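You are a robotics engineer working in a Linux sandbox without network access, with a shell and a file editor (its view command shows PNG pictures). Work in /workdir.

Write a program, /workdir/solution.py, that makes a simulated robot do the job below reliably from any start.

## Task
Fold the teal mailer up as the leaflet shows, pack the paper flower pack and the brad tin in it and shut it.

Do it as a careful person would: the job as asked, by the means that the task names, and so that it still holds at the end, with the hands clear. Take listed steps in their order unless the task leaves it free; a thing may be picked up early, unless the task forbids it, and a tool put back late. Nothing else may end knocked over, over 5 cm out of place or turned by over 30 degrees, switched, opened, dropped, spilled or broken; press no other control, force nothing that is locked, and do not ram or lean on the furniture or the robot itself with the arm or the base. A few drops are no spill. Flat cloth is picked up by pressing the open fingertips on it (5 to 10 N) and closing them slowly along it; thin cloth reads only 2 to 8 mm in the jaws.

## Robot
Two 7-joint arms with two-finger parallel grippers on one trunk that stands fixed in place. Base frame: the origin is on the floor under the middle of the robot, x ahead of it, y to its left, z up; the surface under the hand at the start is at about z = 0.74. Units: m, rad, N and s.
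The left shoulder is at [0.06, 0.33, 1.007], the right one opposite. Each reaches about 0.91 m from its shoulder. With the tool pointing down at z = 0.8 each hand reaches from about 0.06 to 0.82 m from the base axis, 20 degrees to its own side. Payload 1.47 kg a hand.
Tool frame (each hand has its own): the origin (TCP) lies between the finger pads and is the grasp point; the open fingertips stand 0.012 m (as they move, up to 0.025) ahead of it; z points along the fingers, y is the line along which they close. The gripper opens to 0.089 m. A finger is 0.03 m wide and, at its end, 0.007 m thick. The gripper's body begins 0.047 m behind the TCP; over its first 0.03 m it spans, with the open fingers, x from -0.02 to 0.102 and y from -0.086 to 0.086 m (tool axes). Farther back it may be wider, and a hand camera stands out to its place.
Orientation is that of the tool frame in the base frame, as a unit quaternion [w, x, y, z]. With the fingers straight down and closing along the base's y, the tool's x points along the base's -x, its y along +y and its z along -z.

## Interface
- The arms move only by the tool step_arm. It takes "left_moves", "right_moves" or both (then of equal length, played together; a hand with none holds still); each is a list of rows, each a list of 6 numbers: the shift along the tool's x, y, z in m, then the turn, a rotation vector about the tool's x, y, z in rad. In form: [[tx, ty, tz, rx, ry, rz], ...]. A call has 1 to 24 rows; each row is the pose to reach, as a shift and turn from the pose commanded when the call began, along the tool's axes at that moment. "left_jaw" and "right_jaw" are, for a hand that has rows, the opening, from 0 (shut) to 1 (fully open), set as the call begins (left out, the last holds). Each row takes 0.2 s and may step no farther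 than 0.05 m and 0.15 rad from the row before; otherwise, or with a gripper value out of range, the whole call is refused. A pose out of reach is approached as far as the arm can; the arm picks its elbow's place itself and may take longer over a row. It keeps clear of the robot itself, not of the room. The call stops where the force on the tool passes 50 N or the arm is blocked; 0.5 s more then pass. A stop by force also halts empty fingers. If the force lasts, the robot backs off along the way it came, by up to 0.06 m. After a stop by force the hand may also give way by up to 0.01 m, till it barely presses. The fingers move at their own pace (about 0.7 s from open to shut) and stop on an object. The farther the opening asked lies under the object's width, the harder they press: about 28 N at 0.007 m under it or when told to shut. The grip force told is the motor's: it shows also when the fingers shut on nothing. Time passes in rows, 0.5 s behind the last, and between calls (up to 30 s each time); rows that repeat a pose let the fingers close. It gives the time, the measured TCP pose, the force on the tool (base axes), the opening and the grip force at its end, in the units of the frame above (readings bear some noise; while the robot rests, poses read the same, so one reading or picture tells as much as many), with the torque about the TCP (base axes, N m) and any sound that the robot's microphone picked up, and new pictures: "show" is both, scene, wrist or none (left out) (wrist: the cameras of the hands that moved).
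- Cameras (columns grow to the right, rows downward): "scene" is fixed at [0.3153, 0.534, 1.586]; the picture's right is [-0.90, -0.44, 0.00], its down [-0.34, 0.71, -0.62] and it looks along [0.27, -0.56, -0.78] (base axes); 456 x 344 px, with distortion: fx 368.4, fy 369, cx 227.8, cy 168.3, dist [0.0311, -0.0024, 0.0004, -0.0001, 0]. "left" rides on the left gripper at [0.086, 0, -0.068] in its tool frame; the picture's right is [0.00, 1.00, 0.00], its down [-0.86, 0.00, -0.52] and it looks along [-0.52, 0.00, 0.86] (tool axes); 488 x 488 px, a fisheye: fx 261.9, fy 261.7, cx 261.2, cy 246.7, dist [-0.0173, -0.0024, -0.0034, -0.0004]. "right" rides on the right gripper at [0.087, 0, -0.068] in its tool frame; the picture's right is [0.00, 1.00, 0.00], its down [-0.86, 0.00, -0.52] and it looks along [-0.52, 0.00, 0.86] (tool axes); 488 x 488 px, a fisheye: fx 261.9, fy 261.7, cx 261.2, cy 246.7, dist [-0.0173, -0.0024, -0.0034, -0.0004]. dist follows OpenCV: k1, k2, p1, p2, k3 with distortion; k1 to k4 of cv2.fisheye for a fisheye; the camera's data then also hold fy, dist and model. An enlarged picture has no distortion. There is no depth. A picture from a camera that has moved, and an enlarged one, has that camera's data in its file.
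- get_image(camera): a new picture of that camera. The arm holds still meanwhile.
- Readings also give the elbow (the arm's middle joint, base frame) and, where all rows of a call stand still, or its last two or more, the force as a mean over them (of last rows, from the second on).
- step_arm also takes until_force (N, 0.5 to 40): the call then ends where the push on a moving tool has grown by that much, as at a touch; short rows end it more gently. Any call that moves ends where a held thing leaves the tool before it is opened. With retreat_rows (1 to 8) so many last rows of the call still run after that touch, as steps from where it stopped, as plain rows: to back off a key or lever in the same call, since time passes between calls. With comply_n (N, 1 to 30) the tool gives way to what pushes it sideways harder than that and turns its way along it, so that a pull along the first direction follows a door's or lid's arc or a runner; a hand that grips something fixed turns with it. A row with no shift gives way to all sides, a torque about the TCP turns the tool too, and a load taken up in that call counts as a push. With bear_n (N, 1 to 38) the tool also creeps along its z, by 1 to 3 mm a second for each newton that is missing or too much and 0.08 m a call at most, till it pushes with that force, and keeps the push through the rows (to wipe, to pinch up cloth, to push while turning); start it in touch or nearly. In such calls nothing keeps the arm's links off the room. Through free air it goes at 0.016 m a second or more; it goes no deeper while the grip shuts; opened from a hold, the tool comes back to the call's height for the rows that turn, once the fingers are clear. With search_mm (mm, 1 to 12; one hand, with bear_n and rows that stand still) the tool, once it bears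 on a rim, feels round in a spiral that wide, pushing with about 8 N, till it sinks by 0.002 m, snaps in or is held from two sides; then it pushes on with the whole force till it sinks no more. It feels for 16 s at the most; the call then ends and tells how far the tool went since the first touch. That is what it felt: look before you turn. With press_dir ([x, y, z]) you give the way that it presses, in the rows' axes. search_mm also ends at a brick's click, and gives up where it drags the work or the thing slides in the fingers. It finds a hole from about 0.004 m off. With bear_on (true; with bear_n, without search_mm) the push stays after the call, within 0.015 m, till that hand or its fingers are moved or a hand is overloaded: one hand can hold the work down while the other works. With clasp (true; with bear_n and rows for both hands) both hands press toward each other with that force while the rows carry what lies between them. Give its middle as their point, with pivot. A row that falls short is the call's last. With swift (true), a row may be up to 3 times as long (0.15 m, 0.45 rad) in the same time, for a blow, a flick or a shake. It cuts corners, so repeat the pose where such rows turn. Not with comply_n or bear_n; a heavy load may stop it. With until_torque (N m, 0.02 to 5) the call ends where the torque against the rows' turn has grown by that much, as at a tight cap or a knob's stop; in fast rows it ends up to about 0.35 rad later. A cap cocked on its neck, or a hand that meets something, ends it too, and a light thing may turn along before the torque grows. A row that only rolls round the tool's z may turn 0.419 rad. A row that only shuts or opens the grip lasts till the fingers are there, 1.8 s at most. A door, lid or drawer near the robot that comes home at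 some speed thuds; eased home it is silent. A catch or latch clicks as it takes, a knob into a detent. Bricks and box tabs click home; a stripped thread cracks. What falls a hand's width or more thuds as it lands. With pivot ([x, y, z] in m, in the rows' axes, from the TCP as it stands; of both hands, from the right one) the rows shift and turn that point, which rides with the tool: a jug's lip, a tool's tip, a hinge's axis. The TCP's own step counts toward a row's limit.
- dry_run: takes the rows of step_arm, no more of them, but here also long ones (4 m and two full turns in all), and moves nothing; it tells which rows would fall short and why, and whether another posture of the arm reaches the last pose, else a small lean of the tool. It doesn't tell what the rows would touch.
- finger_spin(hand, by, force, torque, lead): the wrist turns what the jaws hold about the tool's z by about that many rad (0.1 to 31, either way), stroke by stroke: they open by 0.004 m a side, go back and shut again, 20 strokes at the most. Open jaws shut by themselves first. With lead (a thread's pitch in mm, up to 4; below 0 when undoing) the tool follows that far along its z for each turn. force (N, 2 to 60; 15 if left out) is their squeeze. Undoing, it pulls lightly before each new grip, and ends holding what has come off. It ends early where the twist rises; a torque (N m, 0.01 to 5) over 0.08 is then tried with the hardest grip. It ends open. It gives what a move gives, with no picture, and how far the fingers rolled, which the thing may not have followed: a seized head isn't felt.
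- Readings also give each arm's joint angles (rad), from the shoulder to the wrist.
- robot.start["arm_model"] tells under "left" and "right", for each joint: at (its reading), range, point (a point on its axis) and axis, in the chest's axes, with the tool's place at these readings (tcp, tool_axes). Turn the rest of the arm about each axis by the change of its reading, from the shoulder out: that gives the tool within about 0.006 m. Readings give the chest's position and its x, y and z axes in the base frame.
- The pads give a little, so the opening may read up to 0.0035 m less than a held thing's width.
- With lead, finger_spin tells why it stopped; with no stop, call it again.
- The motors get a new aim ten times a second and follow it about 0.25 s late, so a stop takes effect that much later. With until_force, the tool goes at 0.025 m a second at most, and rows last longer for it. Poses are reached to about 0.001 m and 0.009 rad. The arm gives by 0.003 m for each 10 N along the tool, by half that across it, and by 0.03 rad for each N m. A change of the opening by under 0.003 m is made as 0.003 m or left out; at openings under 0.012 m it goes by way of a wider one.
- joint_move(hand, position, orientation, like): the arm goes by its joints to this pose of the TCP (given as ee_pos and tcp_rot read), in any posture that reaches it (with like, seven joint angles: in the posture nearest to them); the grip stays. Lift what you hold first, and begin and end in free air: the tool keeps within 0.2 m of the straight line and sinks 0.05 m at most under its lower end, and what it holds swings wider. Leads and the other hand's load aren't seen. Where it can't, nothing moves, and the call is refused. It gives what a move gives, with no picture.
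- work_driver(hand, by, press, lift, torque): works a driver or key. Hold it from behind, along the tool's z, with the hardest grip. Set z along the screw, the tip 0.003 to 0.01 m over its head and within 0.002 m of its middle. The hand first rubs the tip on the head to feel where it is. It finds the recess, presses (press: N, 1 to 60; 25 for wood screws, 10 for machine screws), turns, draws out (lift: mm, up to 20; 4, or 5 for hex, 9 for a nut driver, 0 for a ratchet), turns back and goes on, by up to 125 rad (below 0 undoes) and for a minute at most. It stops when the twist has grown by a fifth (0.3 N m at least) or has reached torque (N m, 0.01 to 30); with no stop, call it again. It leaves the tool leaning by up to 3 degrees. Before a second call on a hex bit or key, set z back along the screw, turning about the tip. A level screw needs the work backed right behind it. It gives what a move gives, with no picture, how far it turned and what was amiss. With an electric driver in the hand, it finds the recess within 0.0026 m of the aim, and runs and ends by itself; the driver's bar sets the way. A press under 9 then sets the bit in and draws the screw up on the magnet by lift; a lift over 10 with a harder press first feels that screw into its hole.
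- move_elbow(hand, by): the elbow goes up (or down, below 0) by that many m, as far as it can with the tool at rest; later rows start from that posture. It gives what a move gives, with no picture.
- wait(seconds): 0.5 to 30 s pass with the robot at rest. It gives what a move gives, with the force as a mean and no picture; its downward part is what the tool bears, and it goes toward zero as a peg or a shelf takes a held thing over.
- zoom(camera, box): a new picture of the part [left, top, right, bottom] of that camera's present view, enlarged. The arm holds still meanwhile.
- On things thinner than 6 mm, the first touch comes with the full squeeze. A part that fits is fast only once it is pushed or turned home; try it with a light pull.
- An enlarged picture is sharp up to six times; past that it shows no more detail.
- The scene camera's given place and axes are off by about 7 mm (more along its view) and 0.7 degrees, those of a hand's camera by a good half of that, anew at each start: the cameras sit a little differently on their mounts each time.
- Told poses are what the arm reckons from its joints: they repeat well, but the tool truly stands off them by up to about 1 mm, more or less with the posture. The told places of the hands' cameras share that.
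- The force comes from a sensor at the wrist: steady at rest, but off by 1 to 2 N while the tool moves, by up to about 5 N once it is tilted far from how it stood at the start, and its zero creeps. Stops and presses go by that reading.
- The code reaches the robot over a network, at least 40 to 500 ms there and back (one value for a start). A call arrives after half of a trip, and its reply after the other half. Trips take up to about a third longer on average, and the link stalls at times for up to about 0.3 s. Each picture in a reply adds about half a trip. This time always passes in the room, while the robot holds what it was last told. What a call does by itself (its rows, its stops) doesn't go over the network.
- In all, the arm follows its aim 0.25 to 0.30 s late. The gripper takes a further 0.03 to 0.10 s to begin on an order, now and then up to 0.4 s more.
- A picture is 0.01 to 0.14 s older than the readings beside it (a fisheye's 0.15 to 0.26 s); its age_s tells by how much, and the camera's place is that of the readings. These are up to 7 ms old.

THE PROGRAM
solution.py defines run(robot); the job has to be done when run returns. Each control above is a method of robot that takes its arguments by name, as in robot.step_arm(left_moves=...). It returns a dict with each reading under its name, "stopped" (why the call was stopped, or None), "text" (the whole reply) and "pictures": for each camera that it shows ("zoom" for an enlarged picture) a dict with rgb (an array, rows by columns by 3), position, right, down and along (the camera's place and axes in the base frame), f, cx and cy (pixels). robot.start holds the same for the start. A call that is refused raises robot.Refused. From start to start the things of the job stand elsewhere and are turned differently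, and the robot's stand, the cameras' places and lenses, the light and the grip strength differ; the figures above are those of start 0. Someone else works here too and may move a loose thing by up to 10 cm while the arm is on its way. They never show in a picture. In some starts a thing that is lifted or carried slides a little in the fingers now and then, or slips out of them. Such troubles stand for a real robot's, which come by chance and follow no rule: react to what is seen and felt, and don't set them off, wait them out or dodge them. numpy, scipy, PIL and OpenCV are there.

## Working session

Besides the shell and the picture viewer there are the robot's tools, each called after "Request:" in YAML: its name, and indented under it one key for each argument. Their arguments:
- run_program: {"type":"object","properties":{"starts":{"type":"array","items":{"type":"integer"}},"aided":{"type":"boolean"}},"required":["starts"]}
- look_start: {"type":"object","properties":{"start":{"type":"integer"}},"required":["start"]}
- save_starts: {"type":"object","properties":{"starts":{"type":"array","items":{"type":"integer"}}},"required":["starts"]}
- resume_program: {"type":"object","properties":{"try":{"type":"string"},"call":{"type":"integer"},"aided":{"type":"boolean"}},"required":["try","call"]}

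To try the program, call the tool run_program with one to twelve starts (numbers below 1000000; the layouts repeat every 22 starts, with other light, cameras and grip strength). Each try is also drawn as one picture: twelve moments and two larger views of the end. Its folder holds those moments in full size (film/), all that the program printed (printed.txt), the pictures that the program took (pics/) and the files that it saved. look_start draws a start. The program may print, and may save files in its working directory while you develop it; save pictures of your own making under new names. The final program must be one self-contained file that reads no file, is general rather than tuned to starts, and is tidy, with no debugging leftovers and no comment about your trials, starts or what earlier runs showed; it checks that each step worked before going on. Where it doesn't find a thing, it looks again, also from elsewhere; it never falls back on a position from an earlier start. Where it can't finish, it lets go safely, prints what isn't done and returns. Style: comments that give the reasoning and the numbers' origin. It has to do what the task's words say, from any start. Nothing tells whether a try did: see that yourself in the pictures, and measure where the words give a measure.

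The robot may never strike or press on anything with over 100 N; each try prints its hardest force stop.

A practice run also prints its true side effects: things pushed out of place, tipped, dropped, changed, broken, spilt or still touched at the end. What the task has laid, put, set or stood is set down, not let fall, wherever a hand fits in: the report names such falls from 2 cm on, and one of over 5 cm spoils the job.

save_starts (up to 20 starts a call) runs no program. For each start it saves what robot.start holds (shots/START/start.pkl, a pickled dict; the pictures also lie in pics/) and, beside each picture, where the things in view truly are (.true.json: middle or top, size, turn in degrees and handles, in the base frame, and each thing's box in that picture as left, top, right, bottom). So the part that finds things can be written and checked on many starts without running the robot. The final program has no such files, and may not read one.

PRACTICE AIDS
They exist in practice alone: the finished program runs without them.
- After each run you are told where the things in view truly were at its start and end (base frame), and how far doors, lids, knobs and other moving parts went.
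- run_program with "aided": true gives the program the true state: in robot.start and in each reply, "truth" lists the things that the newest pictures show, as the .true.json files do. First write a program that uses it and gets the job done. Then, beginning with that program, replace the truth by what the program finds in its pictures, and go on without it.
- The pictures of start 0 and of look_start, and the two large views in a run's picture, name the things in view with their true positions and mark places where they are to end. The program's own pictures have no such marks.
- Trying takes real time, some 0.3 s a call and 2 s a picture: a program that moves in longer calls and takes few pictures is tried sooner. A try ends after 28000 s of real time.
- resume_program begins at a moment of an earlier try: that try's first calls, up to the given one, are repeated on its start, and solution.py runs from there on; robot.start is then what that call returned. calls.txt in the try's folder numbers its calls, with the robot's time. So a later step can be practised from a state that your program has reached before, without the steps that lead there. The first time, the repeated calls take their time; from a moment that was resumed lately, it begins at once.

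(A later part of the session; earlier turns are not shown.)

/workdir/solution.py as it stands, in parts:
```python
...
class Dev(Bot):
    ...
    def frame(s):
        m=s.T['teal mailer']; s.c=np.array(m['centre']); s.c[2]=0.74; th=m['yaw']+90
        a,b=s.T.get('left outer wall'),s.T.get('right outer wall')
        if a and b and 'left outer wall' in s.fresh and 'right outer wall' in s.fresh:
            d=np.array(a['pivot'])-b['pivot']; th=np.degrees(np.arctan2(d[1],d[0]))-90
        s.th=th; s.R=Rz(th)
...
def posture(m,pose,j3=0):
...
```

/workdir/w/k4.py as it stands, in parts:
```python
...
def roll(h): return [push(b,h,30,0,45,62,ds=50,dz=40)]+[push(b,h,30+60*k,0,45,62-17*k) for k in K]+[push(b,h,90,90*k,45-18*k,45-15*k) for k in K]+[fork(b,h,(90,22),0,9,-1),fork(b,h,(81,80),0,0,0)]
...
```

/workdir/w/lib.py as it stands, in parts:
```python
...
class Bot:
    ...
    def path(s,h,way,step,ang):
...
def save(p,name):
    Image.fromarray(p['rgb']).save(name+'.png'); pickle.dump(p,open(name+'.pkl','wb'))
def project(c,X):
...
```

```bash
cd /workdir; ls runs/042 runs/042/pics | head -40; ls runs/039 runs/039/pics | tail -30; cat w/e4.py; cat w/e3.py | head -40; cat w/ortho.py w/mont.py
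```

```text
def run(robot):
    b=Dev(robot); b.pic('scene'); b.frame(); print(b.c,b.th)
    b.go(left=[b.at(80,185,120,DOWN)],right=[b.at(80,-185,120,DOWN)],jaw={'right':.7})
    b.go(right=[fw(b,'right',60,du=-50,dz=80)]); print(J(b,'right'))
    b.go(right=[fw(b,'right',20,du=-50,dz=50)]); print(J(b,'right'))
    c0=b.c.copy()
    for ex in (.33,.36):
      for y in (0,-.15):
        for f in (0,20,35):
            b.c=V(ex+.05,y,.74); t=dry(b,'right',[fw(b,'right',f,du=-35)]); print(ex,y,f,t[:130].replace('\n',' '))
    b.c=c0
    b.go(right=[fw(b,'right',20,du=-50)],until_force=8)
    b.go(right=[fw(b,'right',20)],until_force=5); b.rep('in','front wall'); b.snap('a',-40,-50)
    b.go(right=[b.cmd['right']],jaw={'right':0},hold=5); b.rep('shut','front wall'); print(b.last['right_finger_gap'],J(b,'right'))
    RL=Rx(-20)@Rz(179)@DOWN
    b.go(left=[b.at(160,120,120,Rz(90)@DOWN),b.at(245,40,60,RL)]); hold(b,'left',245,40,RL,12); b.rep('hold')
    for a0,a1 in ((0,30),(30,60),(60,100),(100,125),(125,138)):
        r=b.go(right=[fw(b,'right',20-10*a/140,a) for a in np.linspace(a0,a1,9)[1:]],step=.01); b.snap(f'b{a1}',80,0,50); b.rep(a1,'front wall','back wall','lid'); print(J(b,'right'))
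        if r['stopped']: return
    b.go(right=[fw(b,'right',20-10*a/140,a) for a in np.linspace(138,70,12)[1:]],step=.02); b.rep(70,'front wall','back wall','lid')
def run(robot):
    b=Dev(robot)
    # left camera looks at the right fingers
    X=V(.5,-.02,.90)
    Rl=Rx(-59)@Rz(90)@DOWN
    print(Rl)
    cam=X+V(0,.17,0)
    b.go(left=[(V(.5,.3,.95),Rz(90)@DOWN)],right=[(V(.5,-.3,.95),DOWN)])
    Rl=Rx(-59)@Rz(-90)@DOWN
    Rl=Rx(-121+62)@Rz(90)@DOWN
    # camera axis in base
    for name,Rl in (('a',Rx(-90)@Rz(90)@DOWN),):
        ax=Rl@V(-.52,0,.86); print(ax)
        b.go(left=[(V(.5,.06,.87),Rl)],right=[(V(.5,-.04,.92),DOWN)],jaw={'left':1,'right':0.15},hold=3)
        for k,Rr in enumerate((DOWN,Rz(-90)@DOWN)):
            b.go(right=[(V(.5,-.04,.92),Rr)])
            p=b.pic('left',f'a{k}'); x,y=project(p,V(.5,-.04,.915)); b.zoom('left',[x-60,y-60,x+60,y+60],f'b{k}')
    p=b.pic('right','c'); P,R=b.pose('right'); x,y=project(p,P+R@V(0,0,.015)); b.zoom('right',[x-60,y-60,x+60,y+60],'b2')
import sys; sys.path.insert(0,'w')
from lib import *
d='runs/004_start13/'
c=V(.536,-.007,.74);R=Rz(6.3)
S=3
us,vs=np.meshgrid(np.arange(300,-130,-1/S),np.arange(240,-240,-1/S),indexing='ij')
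X=c+np.stack([us,vs,us*0+3],-1)@R.T/1000
out=None
for n in ['top']+[f'z{i}' for i in range(10)]:
    p=pickle.load(open(d+n+'.pkl','rb')); m=project(p,X).astype(np.float32)
    im=cv2.remap(p['rgb'],m[...,0],m[...,1],cv2.INTER_LINEAR)
    ok=(m>2).all(-1)&(m[...,0]<p['rgb'].shape[1]-3)&(m[...,1]<p['rgb'].shape[0]-3)
    if out is None: out=im
    out[ok]=im[ok]
for u in range(-120,300,20): cv2.putText(out,str(u),(0,int((300-u)*S)+4),0,.4,(255,0,0)); out[int((300-u)*S),::6]=(255,0,0)
for v in range(-220,240,20): cv2.putText(out,str(v),(int((240-v)*S)-10,12),0,.4,(255,0,0)); out[::6,int((240-v)*S)]=(255,0,0)
Image.fromarray(out).save('w/b.png')
import sys
from PIL import Image, ImageDraw
def mont(files,out,cols=3,w=None,crop=None):
    ims=[Image.open(f).convert('RGB') for f in files]
    if crop: ims=[i.crop(crop) for i in ims]
    if w: ims=[i.resize((w,int(i.height*w/i.width)),Image.LANCZOS) for i in ims]
    W=max(i.width for i in ims);H=max(i.height for i in ims)
    im=Image.new('RGB',(W*cols,H*((len(ims)+cols-1)//cols)))
    for k,i in enumerate(ims):
        ImageDraw.Draw(i).text((2,2),files[k].split('/')[-1][:-4],fill=(255,255,0))
        im.paste(i,(W*(k%cols),H*(k//cols)))
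    im.save(out)
if __name__=='__main__':
    mont(sys.argv[4:],sys.argv[1],int(sys.argv[2]),int(sys.argv[3]))ls: cannot access 'runs/042': No such file or directory
ls: cannot access 'runs/042/pics': No such file or directory
ls: cannot access 'runs/039': No such file or directory
ls: cannot access 'runs/039/pics': No such file or directory
```

```bash
cd /workdir; ls runs | tr '\n' ' '; ls runs/042*/ runs/042*/pics runs/039*/ | head -80; cat w/lay.py | head -40; for n in 0 21 15; do ls shots/$n/pics; done
```

```text
003_start7 004_start13 005_start13 006_start13 007_start13 008_start13 009_start13 010_start13 011_start13 012_start13 013_start13 014_start13 015_start13 016_start13 017_start13 018_start13 019_start13 020_start13 021_start13 022_start13 023_start13 024_start13 025_start13 026_start13 027_start13 028_start13 029_start13 030_start13 031_start13 032_start13 033_start13 034_start13 035_start13 036_start13 037_start13 038_start13 039_start13 040_start13 041_start13 042_start13 runs/039_start13/:
c.pkl
c.png
calls.txt
d.pkl
d.png
film
film.png
lefts0.pkl
lefts0.png
lefts1.pkl
lefts1.png
lefts2.pkl
lefts2.png
pics
printed.txt
solution.py

runs/042_start13/:
a.pkl
a.png
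b.pkl
b.png
c.pkl
c.png
calls.txt
d.pkl
d.png
f.pkl
f.png
film
film.png
g.pkl
g.png
pics
printed.txt
solution.py

runs/042_start13/pics:
275_right.json
275_right.png
279_right.json
279_right.png
283_right.json
283_right.png
288_left.json
288_left.png
290_left.json
290_left.png
296_left.json
296_left.png
297_scene.json
297_scene.png
298_zoom.json
298_zoom.png
300_left.json
300_left.png
305_right.json
305_right.png
306_zoom.json
306_zoom.png
import sys; sys.path.insert(0,'w')
from lib import *
S=0.3
xs,ys=np.meshgrid(np.arange(1100,250,-1/S),np.arange(600,-600,-1/S),indexing='ij')
X=np.stack([xs,ys,xs*0+741],-1)/1000
tiles=[]
for s in range(22):
    d=pickle.load(open(f'shots/{s}/start.pkl','rb'))
    out=np.zeros(X.shape,np.uint8); best=np.full(X.shape[:2],-1e9)
    for c,p in d['pictures'].items():
        m=project(p,X).astype(np.float32); im=cv2.remap(p['rgb'],m[...,0],m[...,1],cv2.INTER_LINEAR)
        h,w=p['rgb'].shape[:2]
        ok=(m>2).all(-1)&(m[...,0]<w-3)&(m[...,1]<h-3)&((X-p['position'])@p['along']>0)
        sc=-np.linalg.norm(X-p['position'],axis=-1)
        if c!='scene': ok&=(np.hypot(m[...,0]-261,m[...,1]-247)<270)&(m[...,1]<400)&(im.max(-1)>55)
        else: sc-=1
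        sc[~ok]=-1e9; u=sc>best; out[u]=im[u]; best=np.maximum(best,sc)
    for x in (300,400,500,600,700,800,900): out[int((1100-x)*S),::4]=(255,0,0)
    out[::4,int(600*S)]=(255,0,0)
    cv2.putText(out,str(s),(2,16),0,.6,(255,0,0),2); tiles.append(out)
tiles+=[tiles[0]*0]*3
Image.fromarray(np.vstack([np.hstack(tiles[i*5:i*5+5]) for i in range(5)])).save('w/a.png')
000_left.json
000_left.png
000_left.true.json
000_right.json
000_right.png
000_right.true.json
000_scene.json
000_scene.png
000_scene.true.json
000_left.json
000_left.png
000_left.true.json
000_right.json
000_right.png
000_right.true.json
000_scene.json
000_scene.png
000_scene.true.json
000_left.json
000_left.png
000_left.true.json
000_right.json
000_right.png
000_right.true.json
000_scene.json
000_scene.png
000_scene.true.json
```

View /workdir/start0/pics/000_left.png

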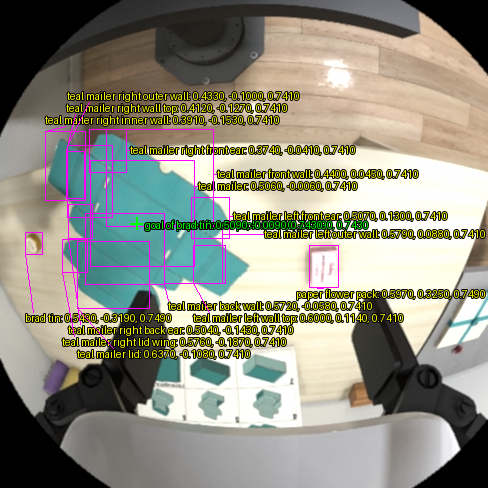

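```bash
cd /workdir; cat > w/items.py <<'E'
import sys; sys.path.insert(0,'w')
from lib import *
import json,glob
S=1.0
rows=[]
for name in ('paper flower pack','brad tin'):
    tiles=[]
    for n in range(22):
        d=pickle.load(open(f'shots/{n}/start.pkl','rb')); T={}
        for f in glob.glob(f'shots/{n}/pics/*.true.json'):
            j=json.load(open(f)); j=j['things'] if isinstance(j,dict) else j
            for t in j: T[t['name']]=t
        c=np.array(T[name]['centre']); best=None
        for k,p in d['pictures'].items():
            m=project(p,c); h,w=p['rgb'].shape[:2]
            ok=(c-p['position'])@p['along']>0 and 20<m[0]<w-20 and 20<m[1]<(h-20 if k=='scene' else 330)
            s=np.linalg.norm(c-p['position'])+(0 if ok else 9)
            if best is None or s<best[0]: best=s,p
        xs,ys=np.meshgrid(np.arange(60,-60,-1/S),np.arange(60,-60,-1/S),indexing='ij')
        X=np.stack([xs,ys,xs*0+9],-1)/1000+c; m=project(best[1],X).astype(np.float32)
        tiles.append(cv2.remap(best[1]['rgb'],m[...,0],m[...,1],cv2.INTER_CUBIC))
    rows+=[np.hstack(tiles[:11]),np.hstack(tiles[11:])]
Image.fromarray(np.vstack(rows)).save('w/b.png')
E
python3 w/items.py; python3 w/lay.py
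```

```text
(no output)
```

View /workdir/w/b.png

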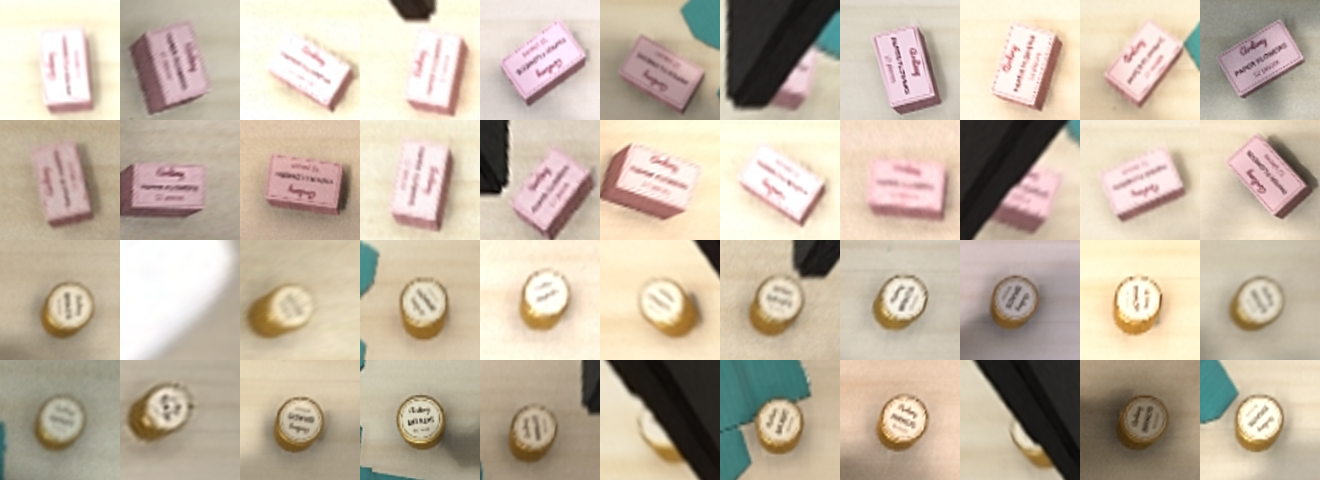

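View /workdir/w/a.png

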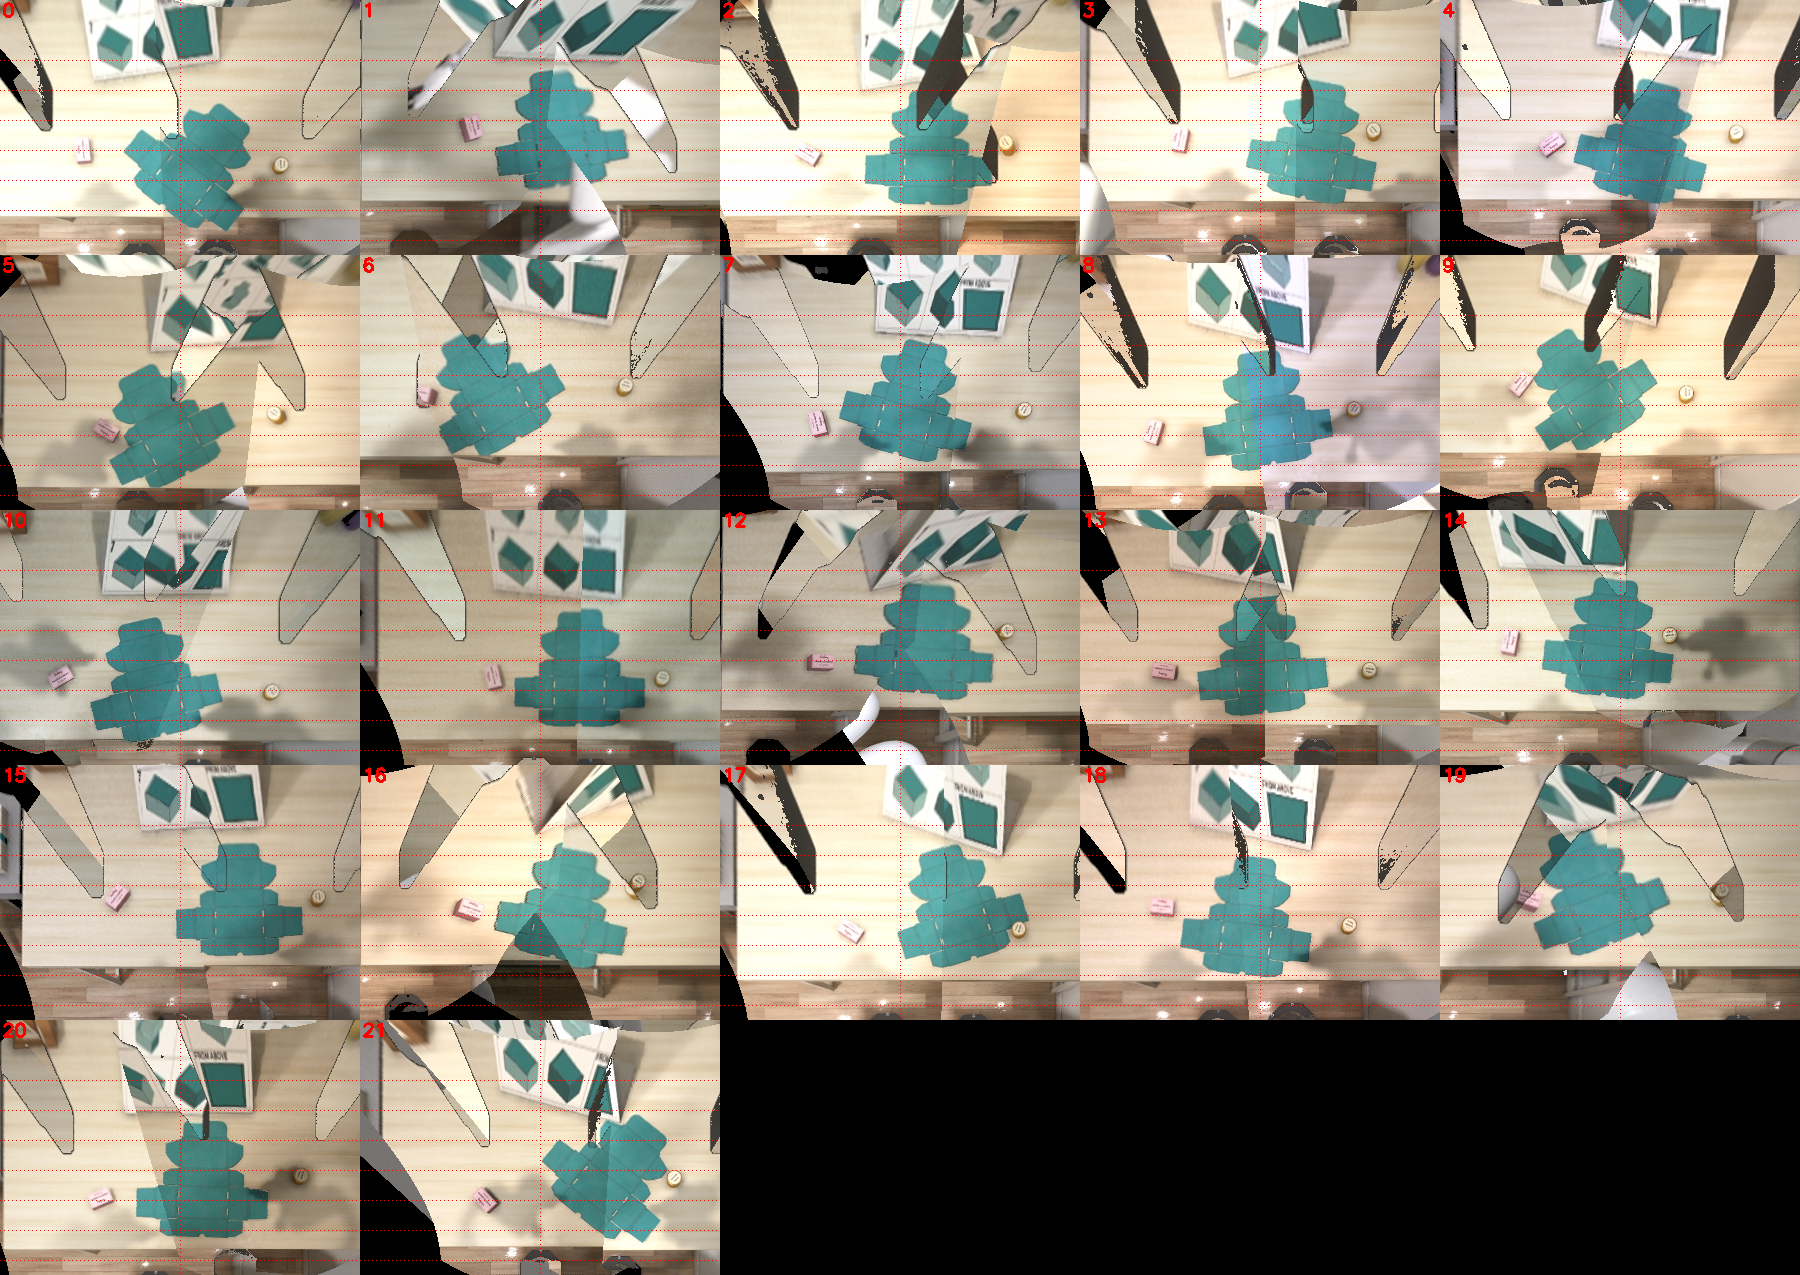

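```bash
cd /workdir; cat w/e10.py; ls runs/023_start13/*.png runs/035_start13/*.png; python3 w/mont.py w/a.png 3 488 runs/023_start13/lefte2.png runs/023_start13/righte2.png runs/035_start13/rights1.png runs/039_start13/lefts0.png runs/039_start13/d.png runs/042_start13/d.png; python3 - <<'E'
import json,glob,pickle,numpy as np
S=set()
for f in glob.glob('/workdir/shots/*/pics/*.true.json'):
    j=json.load(open(f)); j=j['things'] if isinstance(j,dict) else j
    for t in j:
        if t['name'] in('brad tin','paper flower pack','teal mailer'): S.add((t['name'],tuple(t['size']),tuple(t['foot_top_z'])))
print(S)
m=pickle.load(open('/workdir/shots/0/start.pkl','rb'))['arm_model']; print(m['left']['range'],m['right']['range'],m['left'].keys())
E
cat runs/042_start13/calls.txt | tail -5 | cut -c1-200
```

```text
def run(robot):
    b=Dev(robot); b.M=MODEL; b.pic('left'); b.frame(); print(b.c.tolist(),b.th)
    ears(b,'left')
    jaw(b,'left',36,0); jp(b,'left',vise(b,'left',back=90)); b.go(left=[vise(b,'left')],step=.015); jaw(b,'left',0); b.rep('vise')
    jaw(b,'right',30); b.go(right=[fw(b,'right',90,psi=65,back=90)]); jaw(b,'right',0,0)
    ears(b,'right')
    wedge(b)
    if b.T['back wall']['now']<86: return
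    side(b,'right')
runs/023_start13/b.png
runs/023_start13/d.png
runs/023_start13/film.png
runs/023_start13/lefte1.png
runs/023_start13/lefte2.png
runs/023_start13/righte1.png
runs/023_start13/righte2.png
runs/023_start13/rights0.png
runs/023_start13/rights1.png
runs/023_start13/rights2.png
runs/023_start13/rights3.png
runs/023_start13/rights4.png
runs/035_start13/a.png
runs/035_start13/b.png
runs/035_start13/film.png
{('brad tin', (0.049, 0.049, 0.018), (0.74, 0.758)), ('paper flower pack', (0.075, 0.046, 0.018), (0.74, 0.758)), ('teal mailer', (0.176, 0.107, 0.003), (0.74, 0.743))}
[[-3.05433, 3.05433], [-2.02458, 2.05949], [-3.05433, 3.05433], [-0.05236, 3.15905], [-3.05433, 3.05433], [-1.65806, 3.10669], [-3.05433, 3.05433]] [[-3.05433, 3.05433], [-2.02458, 2.05949], [-3.05433, 3.05433], [-0.05236, 3.15905], [-3.05433, 3.05433], [-1.65806, 3.10669], [-3.05433, 3.05433]] dict_keys(['at', 'range', 'point', 'axis', 'slides', 'tcp', 'tool_axes'])
247 450.0 s step_arm
248 451.9 s step_arm
249 457.5 s wait
250 457.7 s get_image
251 458.1 s zoomTraceback (most recent call last):
  File "/workdir/w/mont.py", line 14, in <module>
    mont(sys.argv[4:],sys.argv[1],int(sys.argv[2]),int(sys.argv[3]))
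    ~~~~^^^^^^^^^^^^^^^^^^^^^^^^^^^^^^^^^^^^^^^^^^^^^^^^^^^^^^^^^^^^
  File "/workdir/w/mont.py", line 4, in mont
    ims=[Image.open(f).convert('RGB') for f in files]
         ~~~~~~~~~~^^^
    fp = builtins.open(filename, "rb")
FileNotFoundError: [Errno 2] No such file or directory: 'runs/035_start13/rights1.png'
```

View /workdir/w/a.png

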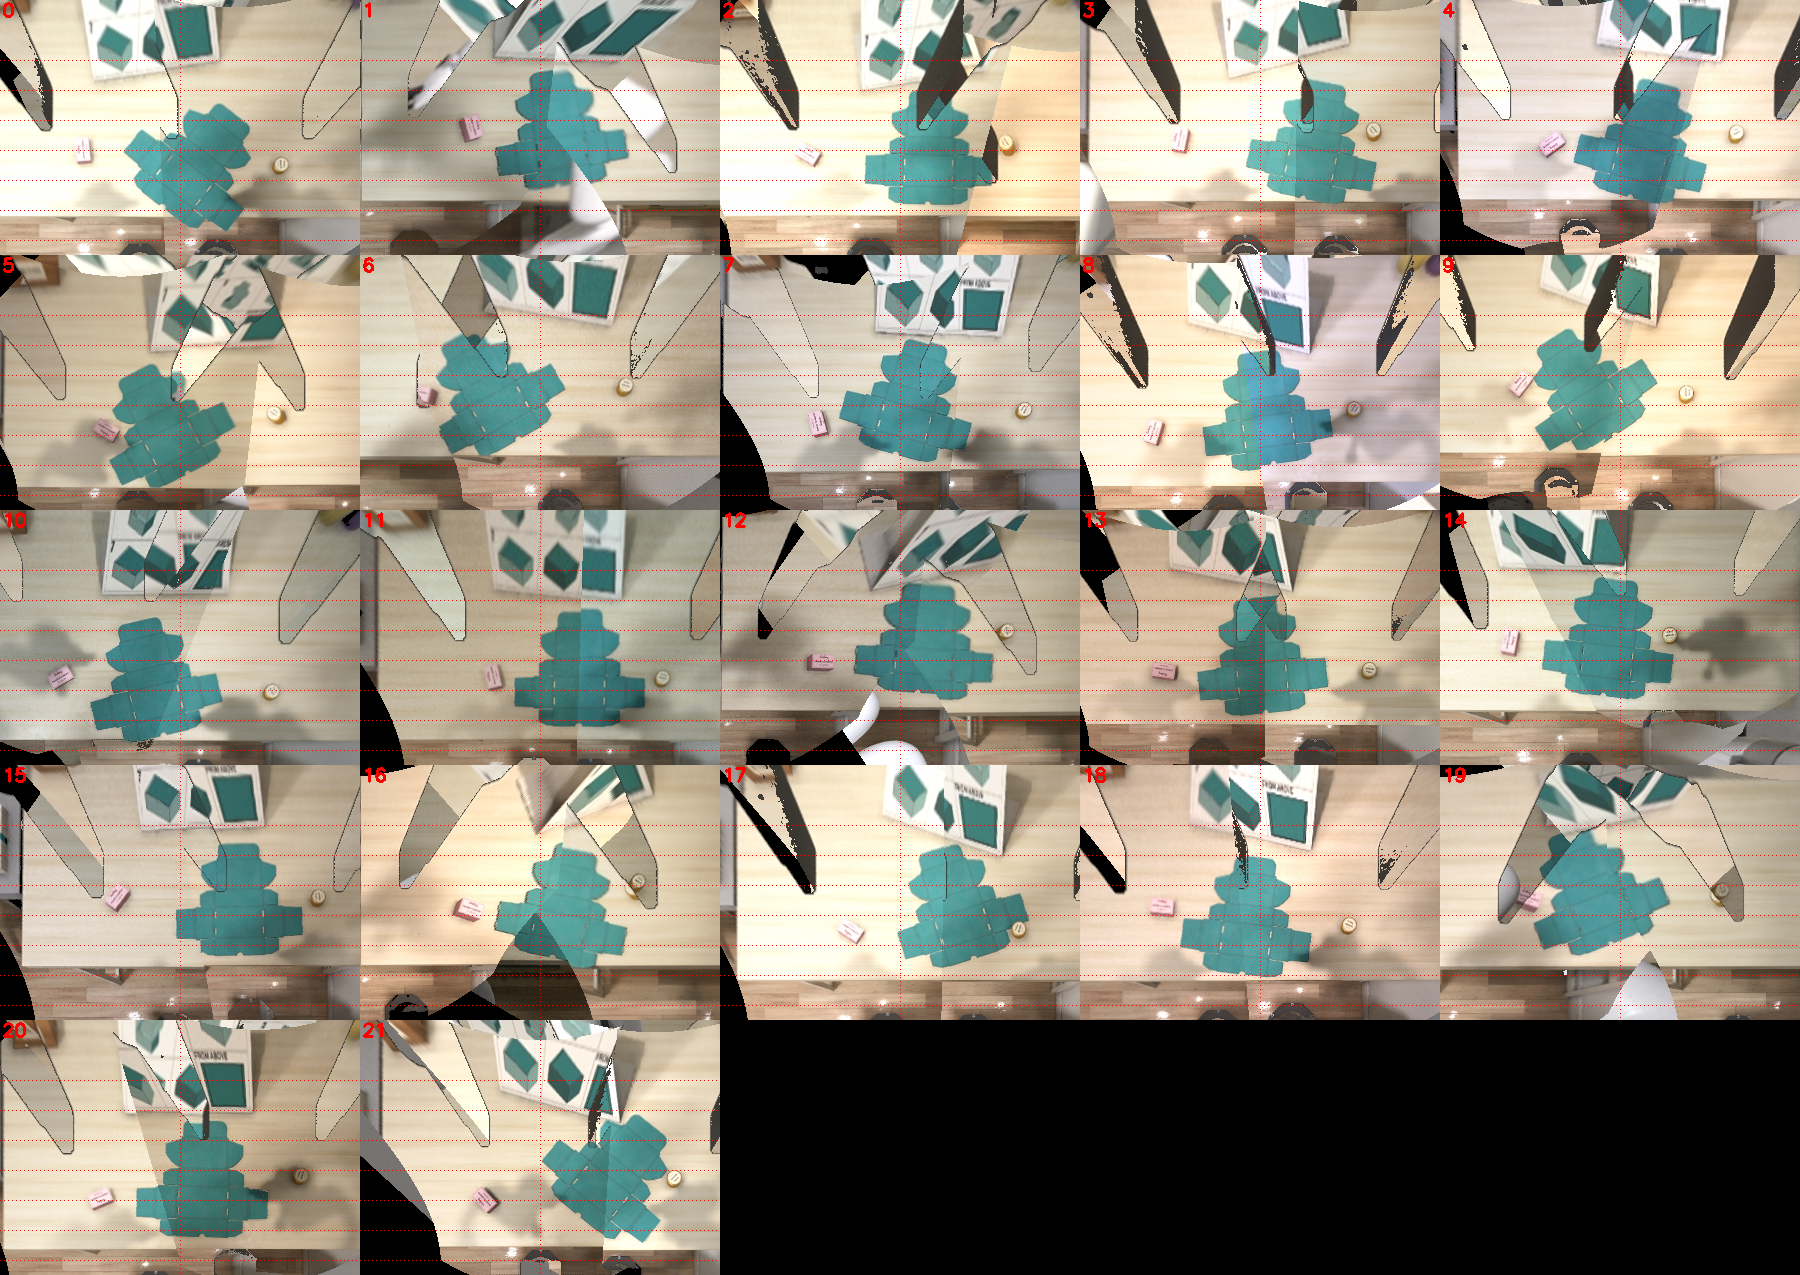

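```bash
cd /workdir; python3 w/mont.py w/a.png 3 488 runs/023_start13/lefte2.png runs/023_start13/righte2.png runs/023_start13/rights1.png runs/039_start13/lefts0.png runs/039_start13/d.png runs/042_start13/d.png && echo ok
```

```text
ok
```

View /workdir/w/a.png

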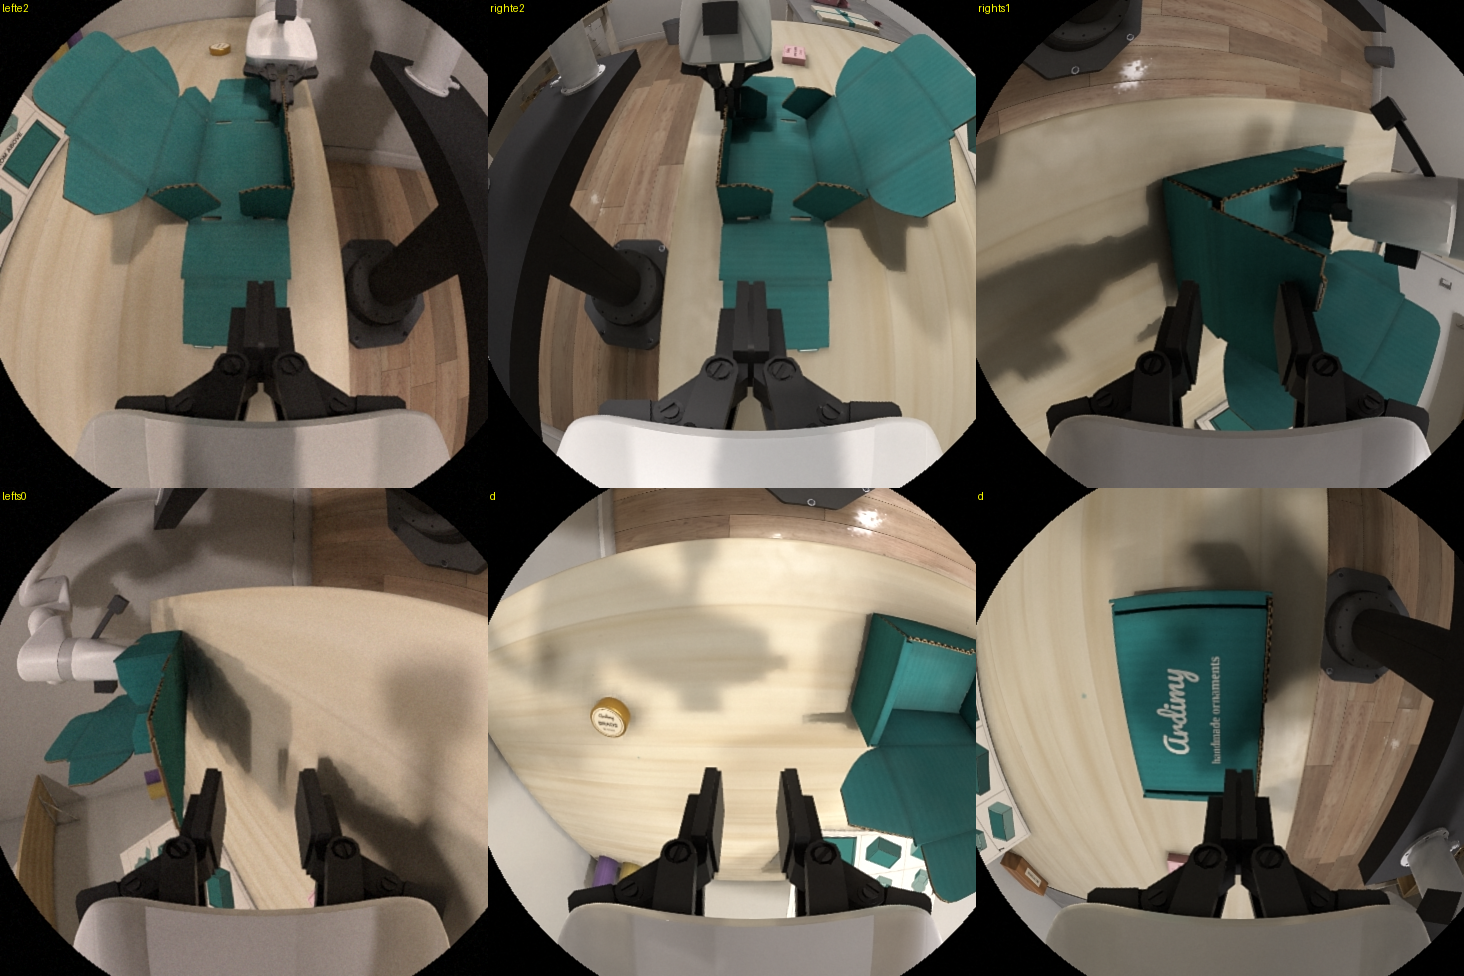

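```bash
cd /workdir
cat > w/s1_core.py <<'E'
"""Fold the teal mailer, pack the paper flower pack and the brad tin in it and shut it.

The job follows the leaflet: front and back wall up, ears in, side walls up and over till
their tabs click, things in, wings and flap in, lid down.  Folded card springs back to about
0.55 of the angle that it was bent by, so every crease is either bent well past its place or
held there by one hand till the other has locked it.

Every step starts from a look with both wrist cameras, to which a hinged model of the mailer
is fitted, and ends with another look that tells whether the step has to be done again.

Lengths are in mm, angles in degrees, forces in N; a pose is a 4 x 4 matrix.
"""
import cv2
import numpy as np
from scipy.spatial.transform import Rotation

HANDS = ("left", "right")
SIDE = {"left": 1, "right": -1}
OTHER = {"left": "right", "right": "left"}


class Miss(Exception):
    """A move or a check went wrong; the step may be begun again."""


class Failure(Exception):
    """A step can't be done."""


# ---------------------------------------------------------------------------------------------
# Geometry
# ---------------------------------------------------------------------------------------------

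X, Y, Z = np.eye(3)


def sin(degrees):
    return np.sin(np.radians(degrees))


def cos(degrees):
    return np.cos(np.radians(degrees))


def vec(*values):
    return np.array(values, float)


def unit(vectors):
    return vectors / np.linalg.norm(vectors, axis=-1, keepdims=True)


def wrap(degrees, period=360):
    return (degrees + period / 2) % period - period / 2


def rigid(axes, origin):
    pose = np.eye(4)
    pose[:3, :3], pose[:3, 3] = axes, origin
    return pose


def shift(x=0.0, y=0.0, z=0.0):
    return rigid(np.eye(3), (x, y, z))


def turn(axis, degrees, about=(0, 0, 0)):
    """The turn about a unit axis through a point."""
    axes = cv2.Rodrigues(np.radians(degrees) * np.asarray(axis, float))[0]
    return rigid(axes, about - axes @ about)


def apply(pose, points):
    return np.asarray(points) @ pose[:3, :3].T + pose[:3, 3]


def difference(start, end):
    """Shift and rotation vector (rad) from one pose to another, along the first one's axes."""
    step = np.linalg.inv(start) @ end
    return step[:3, 3], Rotation.from_matrix(step[:3, :3]).as_rotvec()


def moved(pose, offset, rotvec):
    """The inverse of difference."""
    return pose @ rigid(cv2.Rodrigues(np.asarray(rotvec, float))[0], offset)


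def sweep(first, last, most):
    """Evenly spaced values from first to last, no more than `most` apart."""
    return np.linspace(first, last, int(np.ceil(abs(last - first) / most)) + 1)


# ---------------------------------------------------------------------------------------------
# Arms
# ---------------------------------------------------------------------------------------------

WIDE_OPEN = 88.8        # the gap that fully open jaws read
ROW_SHIFT = 45          # a row may take 50 mm ...
ROW_TURN = 0.13         # ... and 0.15 rad
ROWS_PER_CALL = 24

# A joint move swings the tool about, so it is made only here, well beside and above the mailer.
PARKING = {hand: vec(445, SIDE[hand] * 250, 950) for hand in HANDS}

# Joint angles at the parking place from which the rows of each kind of work stay inside the
# joint ranges, found with the arm model.  The arms are mirror images, so one set serves both.
POSTURES = {
    "side": [0.0, -0.1, 0.0, 2.2, 0.9, 1.3, 0.0],
    "far": [-0.15, 0.03, 0.04, 2.12, 0.55, 1.43, -0.4],
    "near": [-1.2, 1.15, 1.85, 2.1, -0.85, 1.65, -2.2],
    "roll": [-1.27, 1.48, 1.74, 1.89, 2.63, -1.09, 0.46],
    "wing": [-1.4, 1.77, 2.01, 2.28, -1.08, 1.63, -0.6],
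    "flap": [-0.27, 0.09, -0.1, 2.32, 1.05, 1.5, 0.75],
    "press": [0.09, -0.24, 0.1, 2.34, 0.03, 1.04, 1.75],
}


class Arms:
    """Moves the tools along paths of poses in the base frame."""

    def __init__(self, robot):
        self.robot = robot
        self.reading = robot.start
        self.aim = {hand: self.tcp(hand) for hand in HANDS}
        self.heard = ""

    def tcp(self, hand):
        w, x, y, z = self.reading[hand + "_tcp_rot"]
        return rigid(Rotation.from_quat([x, y, z, w]).as_matrix(),
                     1000 * np.array(self.reading[hand + "_ee_pos"]))

    def gap(self, hand):
        return 1000 * self.reading[hand + "_finger_gap"]

    def force(self, hand):
        return np.array(self.reading[hand + "_wrist_force"])

    def resync(self, hand):
        """Rows count from the pose last commanded, which the robot changes after stops and
        presses.  Where the tool bears no load, the measured pose is that pose."""
        self.aim[hand] = self.tcp(hand)

    def move(self, paths, step=ROW_SHIFT, jaws=None, dwell=0, **options):
        """Run the hands through their paths in lockstep, at most `step` per row, and rest for
        `dwell` rows.  `jaws` are gaps.  Raises Miss where a call stops or falls short."""
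        rows = self._rows(paths, step, dwell)
        for first in range(0, len(next(iter(rows.values()))), ROWS_PER_CALL):
            call = dict(options)
            for hand, poses in rows.items():
                part = poses[first:first + ROWS_PER_CALL]
                steps = [difference(self.aim[hand], pose) for pose in part]
                call[hand + "_moves"] = [np.r_[s / 1000, r].tolist() for s, r in steps]
                if jaws and hand in jaws:
                    call[hand + "_jaw"] = float(min(1.0, jaws[hand] / WIDE_OPEN))
                self.aim[hand] = part[-1]
            self._call(self.robot.step_arm, list(rows), **call)

    def _rows(self, paths, step, dwell):
        rows = {hand: [self.aim[hand]] for hand in paths}
        for index in range(max(len(path) for path in paths.values())):
            legs = {hand: difference(rows[hand][-1], path[min(index, len(path) - 1)])
                    for hand, path in paths.items()}
            count = max(max(np.linalg.norm(s) / step, np.linalg.norm(r) / ROW_TURN, 1)
                        for s, r in legs.values())
            count = int(np.ceil(count - 1e-6))
            for hand, (s, r) in legs.items():
                start = rows[hand][-1]
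                rows[hand] += [moved(start, s * k / count, r * k / count)
                               for k in range(1, count + 1)]
        return {hand: poses[1:] + poses[-1:] * dwell for hand, poses in rows.items()}

    def _call(self, control, hands, **arguments):
        try:
            self.reading = control(**arguments)
            lines = self.reading["text"].splitlines()
            self.heard += " ".join(line for line in lines if line.startswith("heard"))
            trouble = self.reading["stopped"] or " ".join(
                line for line in lines if "out of reach" in line)
        except self.robot.Refused as refusal:
            trouble = f"refused: {refusal}"
        if trouble:
            for hand in hands:
                self.resync(hand)
            raise Miss(trouble)

    def touch(self, hand, pose):
        """Creep toward a pose till the tool meets something."""
        try:
            self.move({hand: [pose]}, step=2, until_force=3)
        except Miss:
            if self.reading["stopped"]:
                return
            raise
        raise Miss(f"the {hand} hand touched nothing")

    def set_jaws(self, jaws, dwell=3):
        self.move({hand: [self.aim[hand]] for hand in jaws}, jaws=jaws, dwell=dwell)

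    def travel(self, goals, posture, jaws):
        """Bring free hands to their goals by way of the parking place and a posture."""
        for hand in goals:
            self.resync(hand)
        self.move({hand: self._way(self.aim[hand], rigid(self.aim[hand][:3, :3], PARKING[hand]))
                   for hand in goals})
        for hand, goal in goals.items():
            x, y, z, w = Rotation.from_matrix(goal[:3, :3]).as_quat().tolist()
            self._call(self.robot.joint_move, [hand], hand=hand, like=POSTURES[posture],
                       position=(PARKING[hand] / 1000).tolist(), orientation=[w, x, y, z])
            self.resync(hand)
        self.move({hand: self._way(self.aim[hand], goal) for hand, goal in goals.items()},
                  jaws=dict.fromkeys(goals, jaws), dwell=1)
        for hand in goals:
            self.resync(hand)

    @staticmethod
    def _way(start, goal):
        """Up, across and down; 40 under the parking place clears all but the upright lid."""
        height = PARKING["left"][2] - 40
        return [shift(z=max(0, height - pose[2, 3])) @ pose for pose in (start, goal)] + [goal]
E
cat > w/s2_mailer.py <<'E'


# ---------------------------------------------------------------------------------------------
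# The mailer
#
# Its frame stands on the table under the middle of its floor: u (x) points toward the lid and
# v (y) to the left.  The outline is measured from enlarged pictures of the flat blank.
# A "shape" is a dict of the frame's place (x, y, z, yaw), the pitch of the floor about the back
# hinge and the angle by which each panel is folded up from its parent.
# ---------------------------------------------------------------------------------------------

CARD = 2.8                  # thickness; the hinges lie halfway through it
FLOOR_U, FLOOR_V = 53.5, 88.3
WALL = 61                   # height of the walls, from hinge to hinge or edge
WALL_V = 85                 # half the length of the front and back wall
EAR_V = 135                 # outer edge of the flat ears
STRIP_U = 55                # half the width of the strips that make the side walls
TOP = 6.7                   # between outer and inner side wall
LID, LID_V = 104, 77
LID_U = FLOOR_U + WALL      # hinge of the flat lid
FLAP_U = LID_U + LID


class Panel:
    """A rigid piece of card.  `outline` is where it lies in the flat blank, and begins with the
    two ends of its hinge; `folds` numbers the sides that are hinges rather than cut edges."""

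    def __init__(self, name, parent, outline, folds):
        self.name, self.parent = name, parent
        corners = np.c_[np.array(outline, float), np.full(len(outline), CARD / 2)]
        sense = np.sign(np.cross(corners, np.roll(corners, -1, 0))[:, 2].sum())
        self.pivot = corners[0]
        self.axis = sense * unit(corners[1] - corners[0])
        points, tangents, cut, border = [], [], [], []
        for side, (a, b) in enumerate(zip(corners, np.roll(corners, -1, 0))):
            count = int(np.ceil(np.linalg.norm(b - a) / 6))
            points += [a + (b - a) * (k + 0.5) / count for k in range(count)]
            border += [a + (b - a) * k / count for k in range(0, count, 4)]
            tangents += [sense * unit(b - a)] * count
            cut += [side not in folds] * count
        self.points, self.tangents = np.array(points), np.array(tangents)
        self.cut, self.border = np.array(cut), np.array(border)
        self.corner = corners[:, :2].min(0) - 2
        self.raster = np.zeros(np.int32(np.ptp(corners[:, :2], axis=0)[::-1] + 5), np.uint8)
        cv2.fillPoly(self.raster, [np.int32(np.round(corners[:, :2] - self.corner))], 1)

    def covers(self, points):
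        """Which of these points of the flat blank's plane lie on the panel."""
        cells = np.clip(np.round(points[:, :2] - self.corner), 0, vec(*self.raster.shape)[::-1] - 1)
        return self.raster[cells[:, 1].astype(int), cells[:, 0].astype(int)] > 0


def build_panels():
    def both_sides(half):
        """An outline from its left half, which begins at the hinge."""
        return [(half[0][0], -half[0][1])] + half + [(u, -v) for u, v in half[:0:-1]]

    front_edge = -FLOOR_U - WALL
    notch = [(front_edge + 11 * sin(a), 11 * cos(a)) for a in (0, 35, 70)]
    flap_corner = [(249.5 + 25 * sin(a), 48 + 25 * cos(a)) for a in (0, 22, 45, 68, 90)]
    panels = [
        Panel("floor", None, both_sides([(FLOOR_U, FLOOR_V), (-FLOOR_U, FLOOR_V)]), range(4)),
        Panel("front wall", "floor",
              both_sides([(-FLOOR_U, WALL_V), (front_edge, WALL_V)] + notch), (0, 1, 9)),
        Panel("back wall", "floor", both_sides([(FLOOR_U, WALL_V), (LID_U, WALL_V)]), range(4)),
        Panel("lid", "back wall", both_sides([(LID_U, LID_V), (FLAP_U, LID_V)]), range(4)),
        Panel("flap", "lid", both_sides([(FLAP_U, 73)] + flap_corner), (0,)),
    ]
    ear = [(57, WALL_V), (112, WALL_V), (110, 111), (96, EAR_V), (61, EAR_V), (57, EAR_V - 4)]
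    wing = [(LID_U + along, LID_V + out) for along, out in
            ((97, 0), (2, 0), (3, 7), (7, 15), (13, 24), (21, 33), (33, 43), (47, 53), (79, 53))]
    outer, inner = FLOOR_V + WALL, FLOOR_V + WALL + TOP

    def band(v0, u0, v1, u1):
        return [(-u0, v0), (u0, v0), (u1, v1), (-u1, v1)]

    for hand in HANDS:
        for name, parent, outline, folds in (
                ("front ear", "front wall", [(-u, v) for u, v in ear], (0,)),
                ("back ear", "back wall", ear, (0,)),
                ("wing", "lid", wing, (0,)),
                ("outer wall", "floor", band(FLOOR_V, STRIP_U, outer, STRIP_U), (0, 2)),
                ("wall top", f"{hand} outer wall", band(outer, STRIP_U, inner, STRIP_U), (0, 2)),
                ("inner wall", f"{hand} wall top", band(inner, 51, 216, 48), (0,))):
            panels.append(Panel(f"{hand} {name}", parent,
                                [(u, SIDE[hand] * v) for u, v in outline], folds))
    return panels


PANELS = build_panels()
PLACE = ("x", "y", "yaw")


def flat_shape(x, y, z, yaw):
    return {"x": x, "y": y, "z": z, "yaw": yaw, "pitch": 0.0,
            **{panel.name: 0.0 for panel in PANELS[1:]}}


def frame_of(shape):
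    return shift(shape["x"], shape["y"], shape["z"]) @ turn(Z, shape["yaw"])


def panel_poses(shape):
    """For each panel, what takes it from the flat blank to the base frame."""
    poses = {"floor": frame_of(shape) @ turn(Y, shape["pitch"], (FLOOR_U, 0, CARD / 2))}
    for panel in PANELS[1:]:
        poses[panel.name] = poses[panel.parent] @ turn(panel.axis, shape[panel.name], panel.pivot)
    return poses


def distance_to_blank(shape, points):
    """How far points (x, y) are from the flat blank's outline; zero on the blank."""
    local = apply(np.linalg.inv(frame_of(shape)), np.c_[points, np.zeros(len(points))])[:, :2]
    outline = np.vstack([panel.points[:, :2] for panel in PANELS])
    distance = np.linalg.norm(local[:, None] - outline, axis=2).min(1)
    return np.where(np.any([panel.covers(local) for panel in PANELS], 0), 0, distance)
E
cat w/s1_core.py w/s2_mailer.py > /tmp/t.py; cat >> /tmp/t.py <<'E'
s=flat_shape(0,0,0,0)
for p in PANELS[1:]:
    t=dict(s); t[p.name]=90; print(p.name,np.round(apply(panel_poses(t)[p.name],p.points).mean(0),1),len(p.points),p.cut.sum())
E
python3 /tmp/t.py
```

```text
front wall [-53.5   0.   33.6] 87 36
back wall [53.5  0.  31.9] 80 0
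lid [114.5   0.   53.4] 88 0
flap [218.5   0.   27.9] 69 44
left front ear [-82.9  85.   23.9] 35 25
left back ear [82.9 85.  23.9] 35 25
left wing [164.2  77.   22.6] 47 31
left outer wall [ 0.  88.3 31.9] 60 22
left wall top [  0.  149.3   4.8] 42 4
left inner wall [  0.  156.   30.9] 55 38
right front ear [-82.9 -85.   23.9] 35 25
right back ear [ 82.9 -85.   23.9] 35 25
right wing [164.2 -77.   22.6] 47 31
right outer wall [  0.  -88.3  31.9] 60 22
right wall top [   0.  -149.3    4.8] 42 4
right inner wall [   0.  -156.    30.9] 55 38
```

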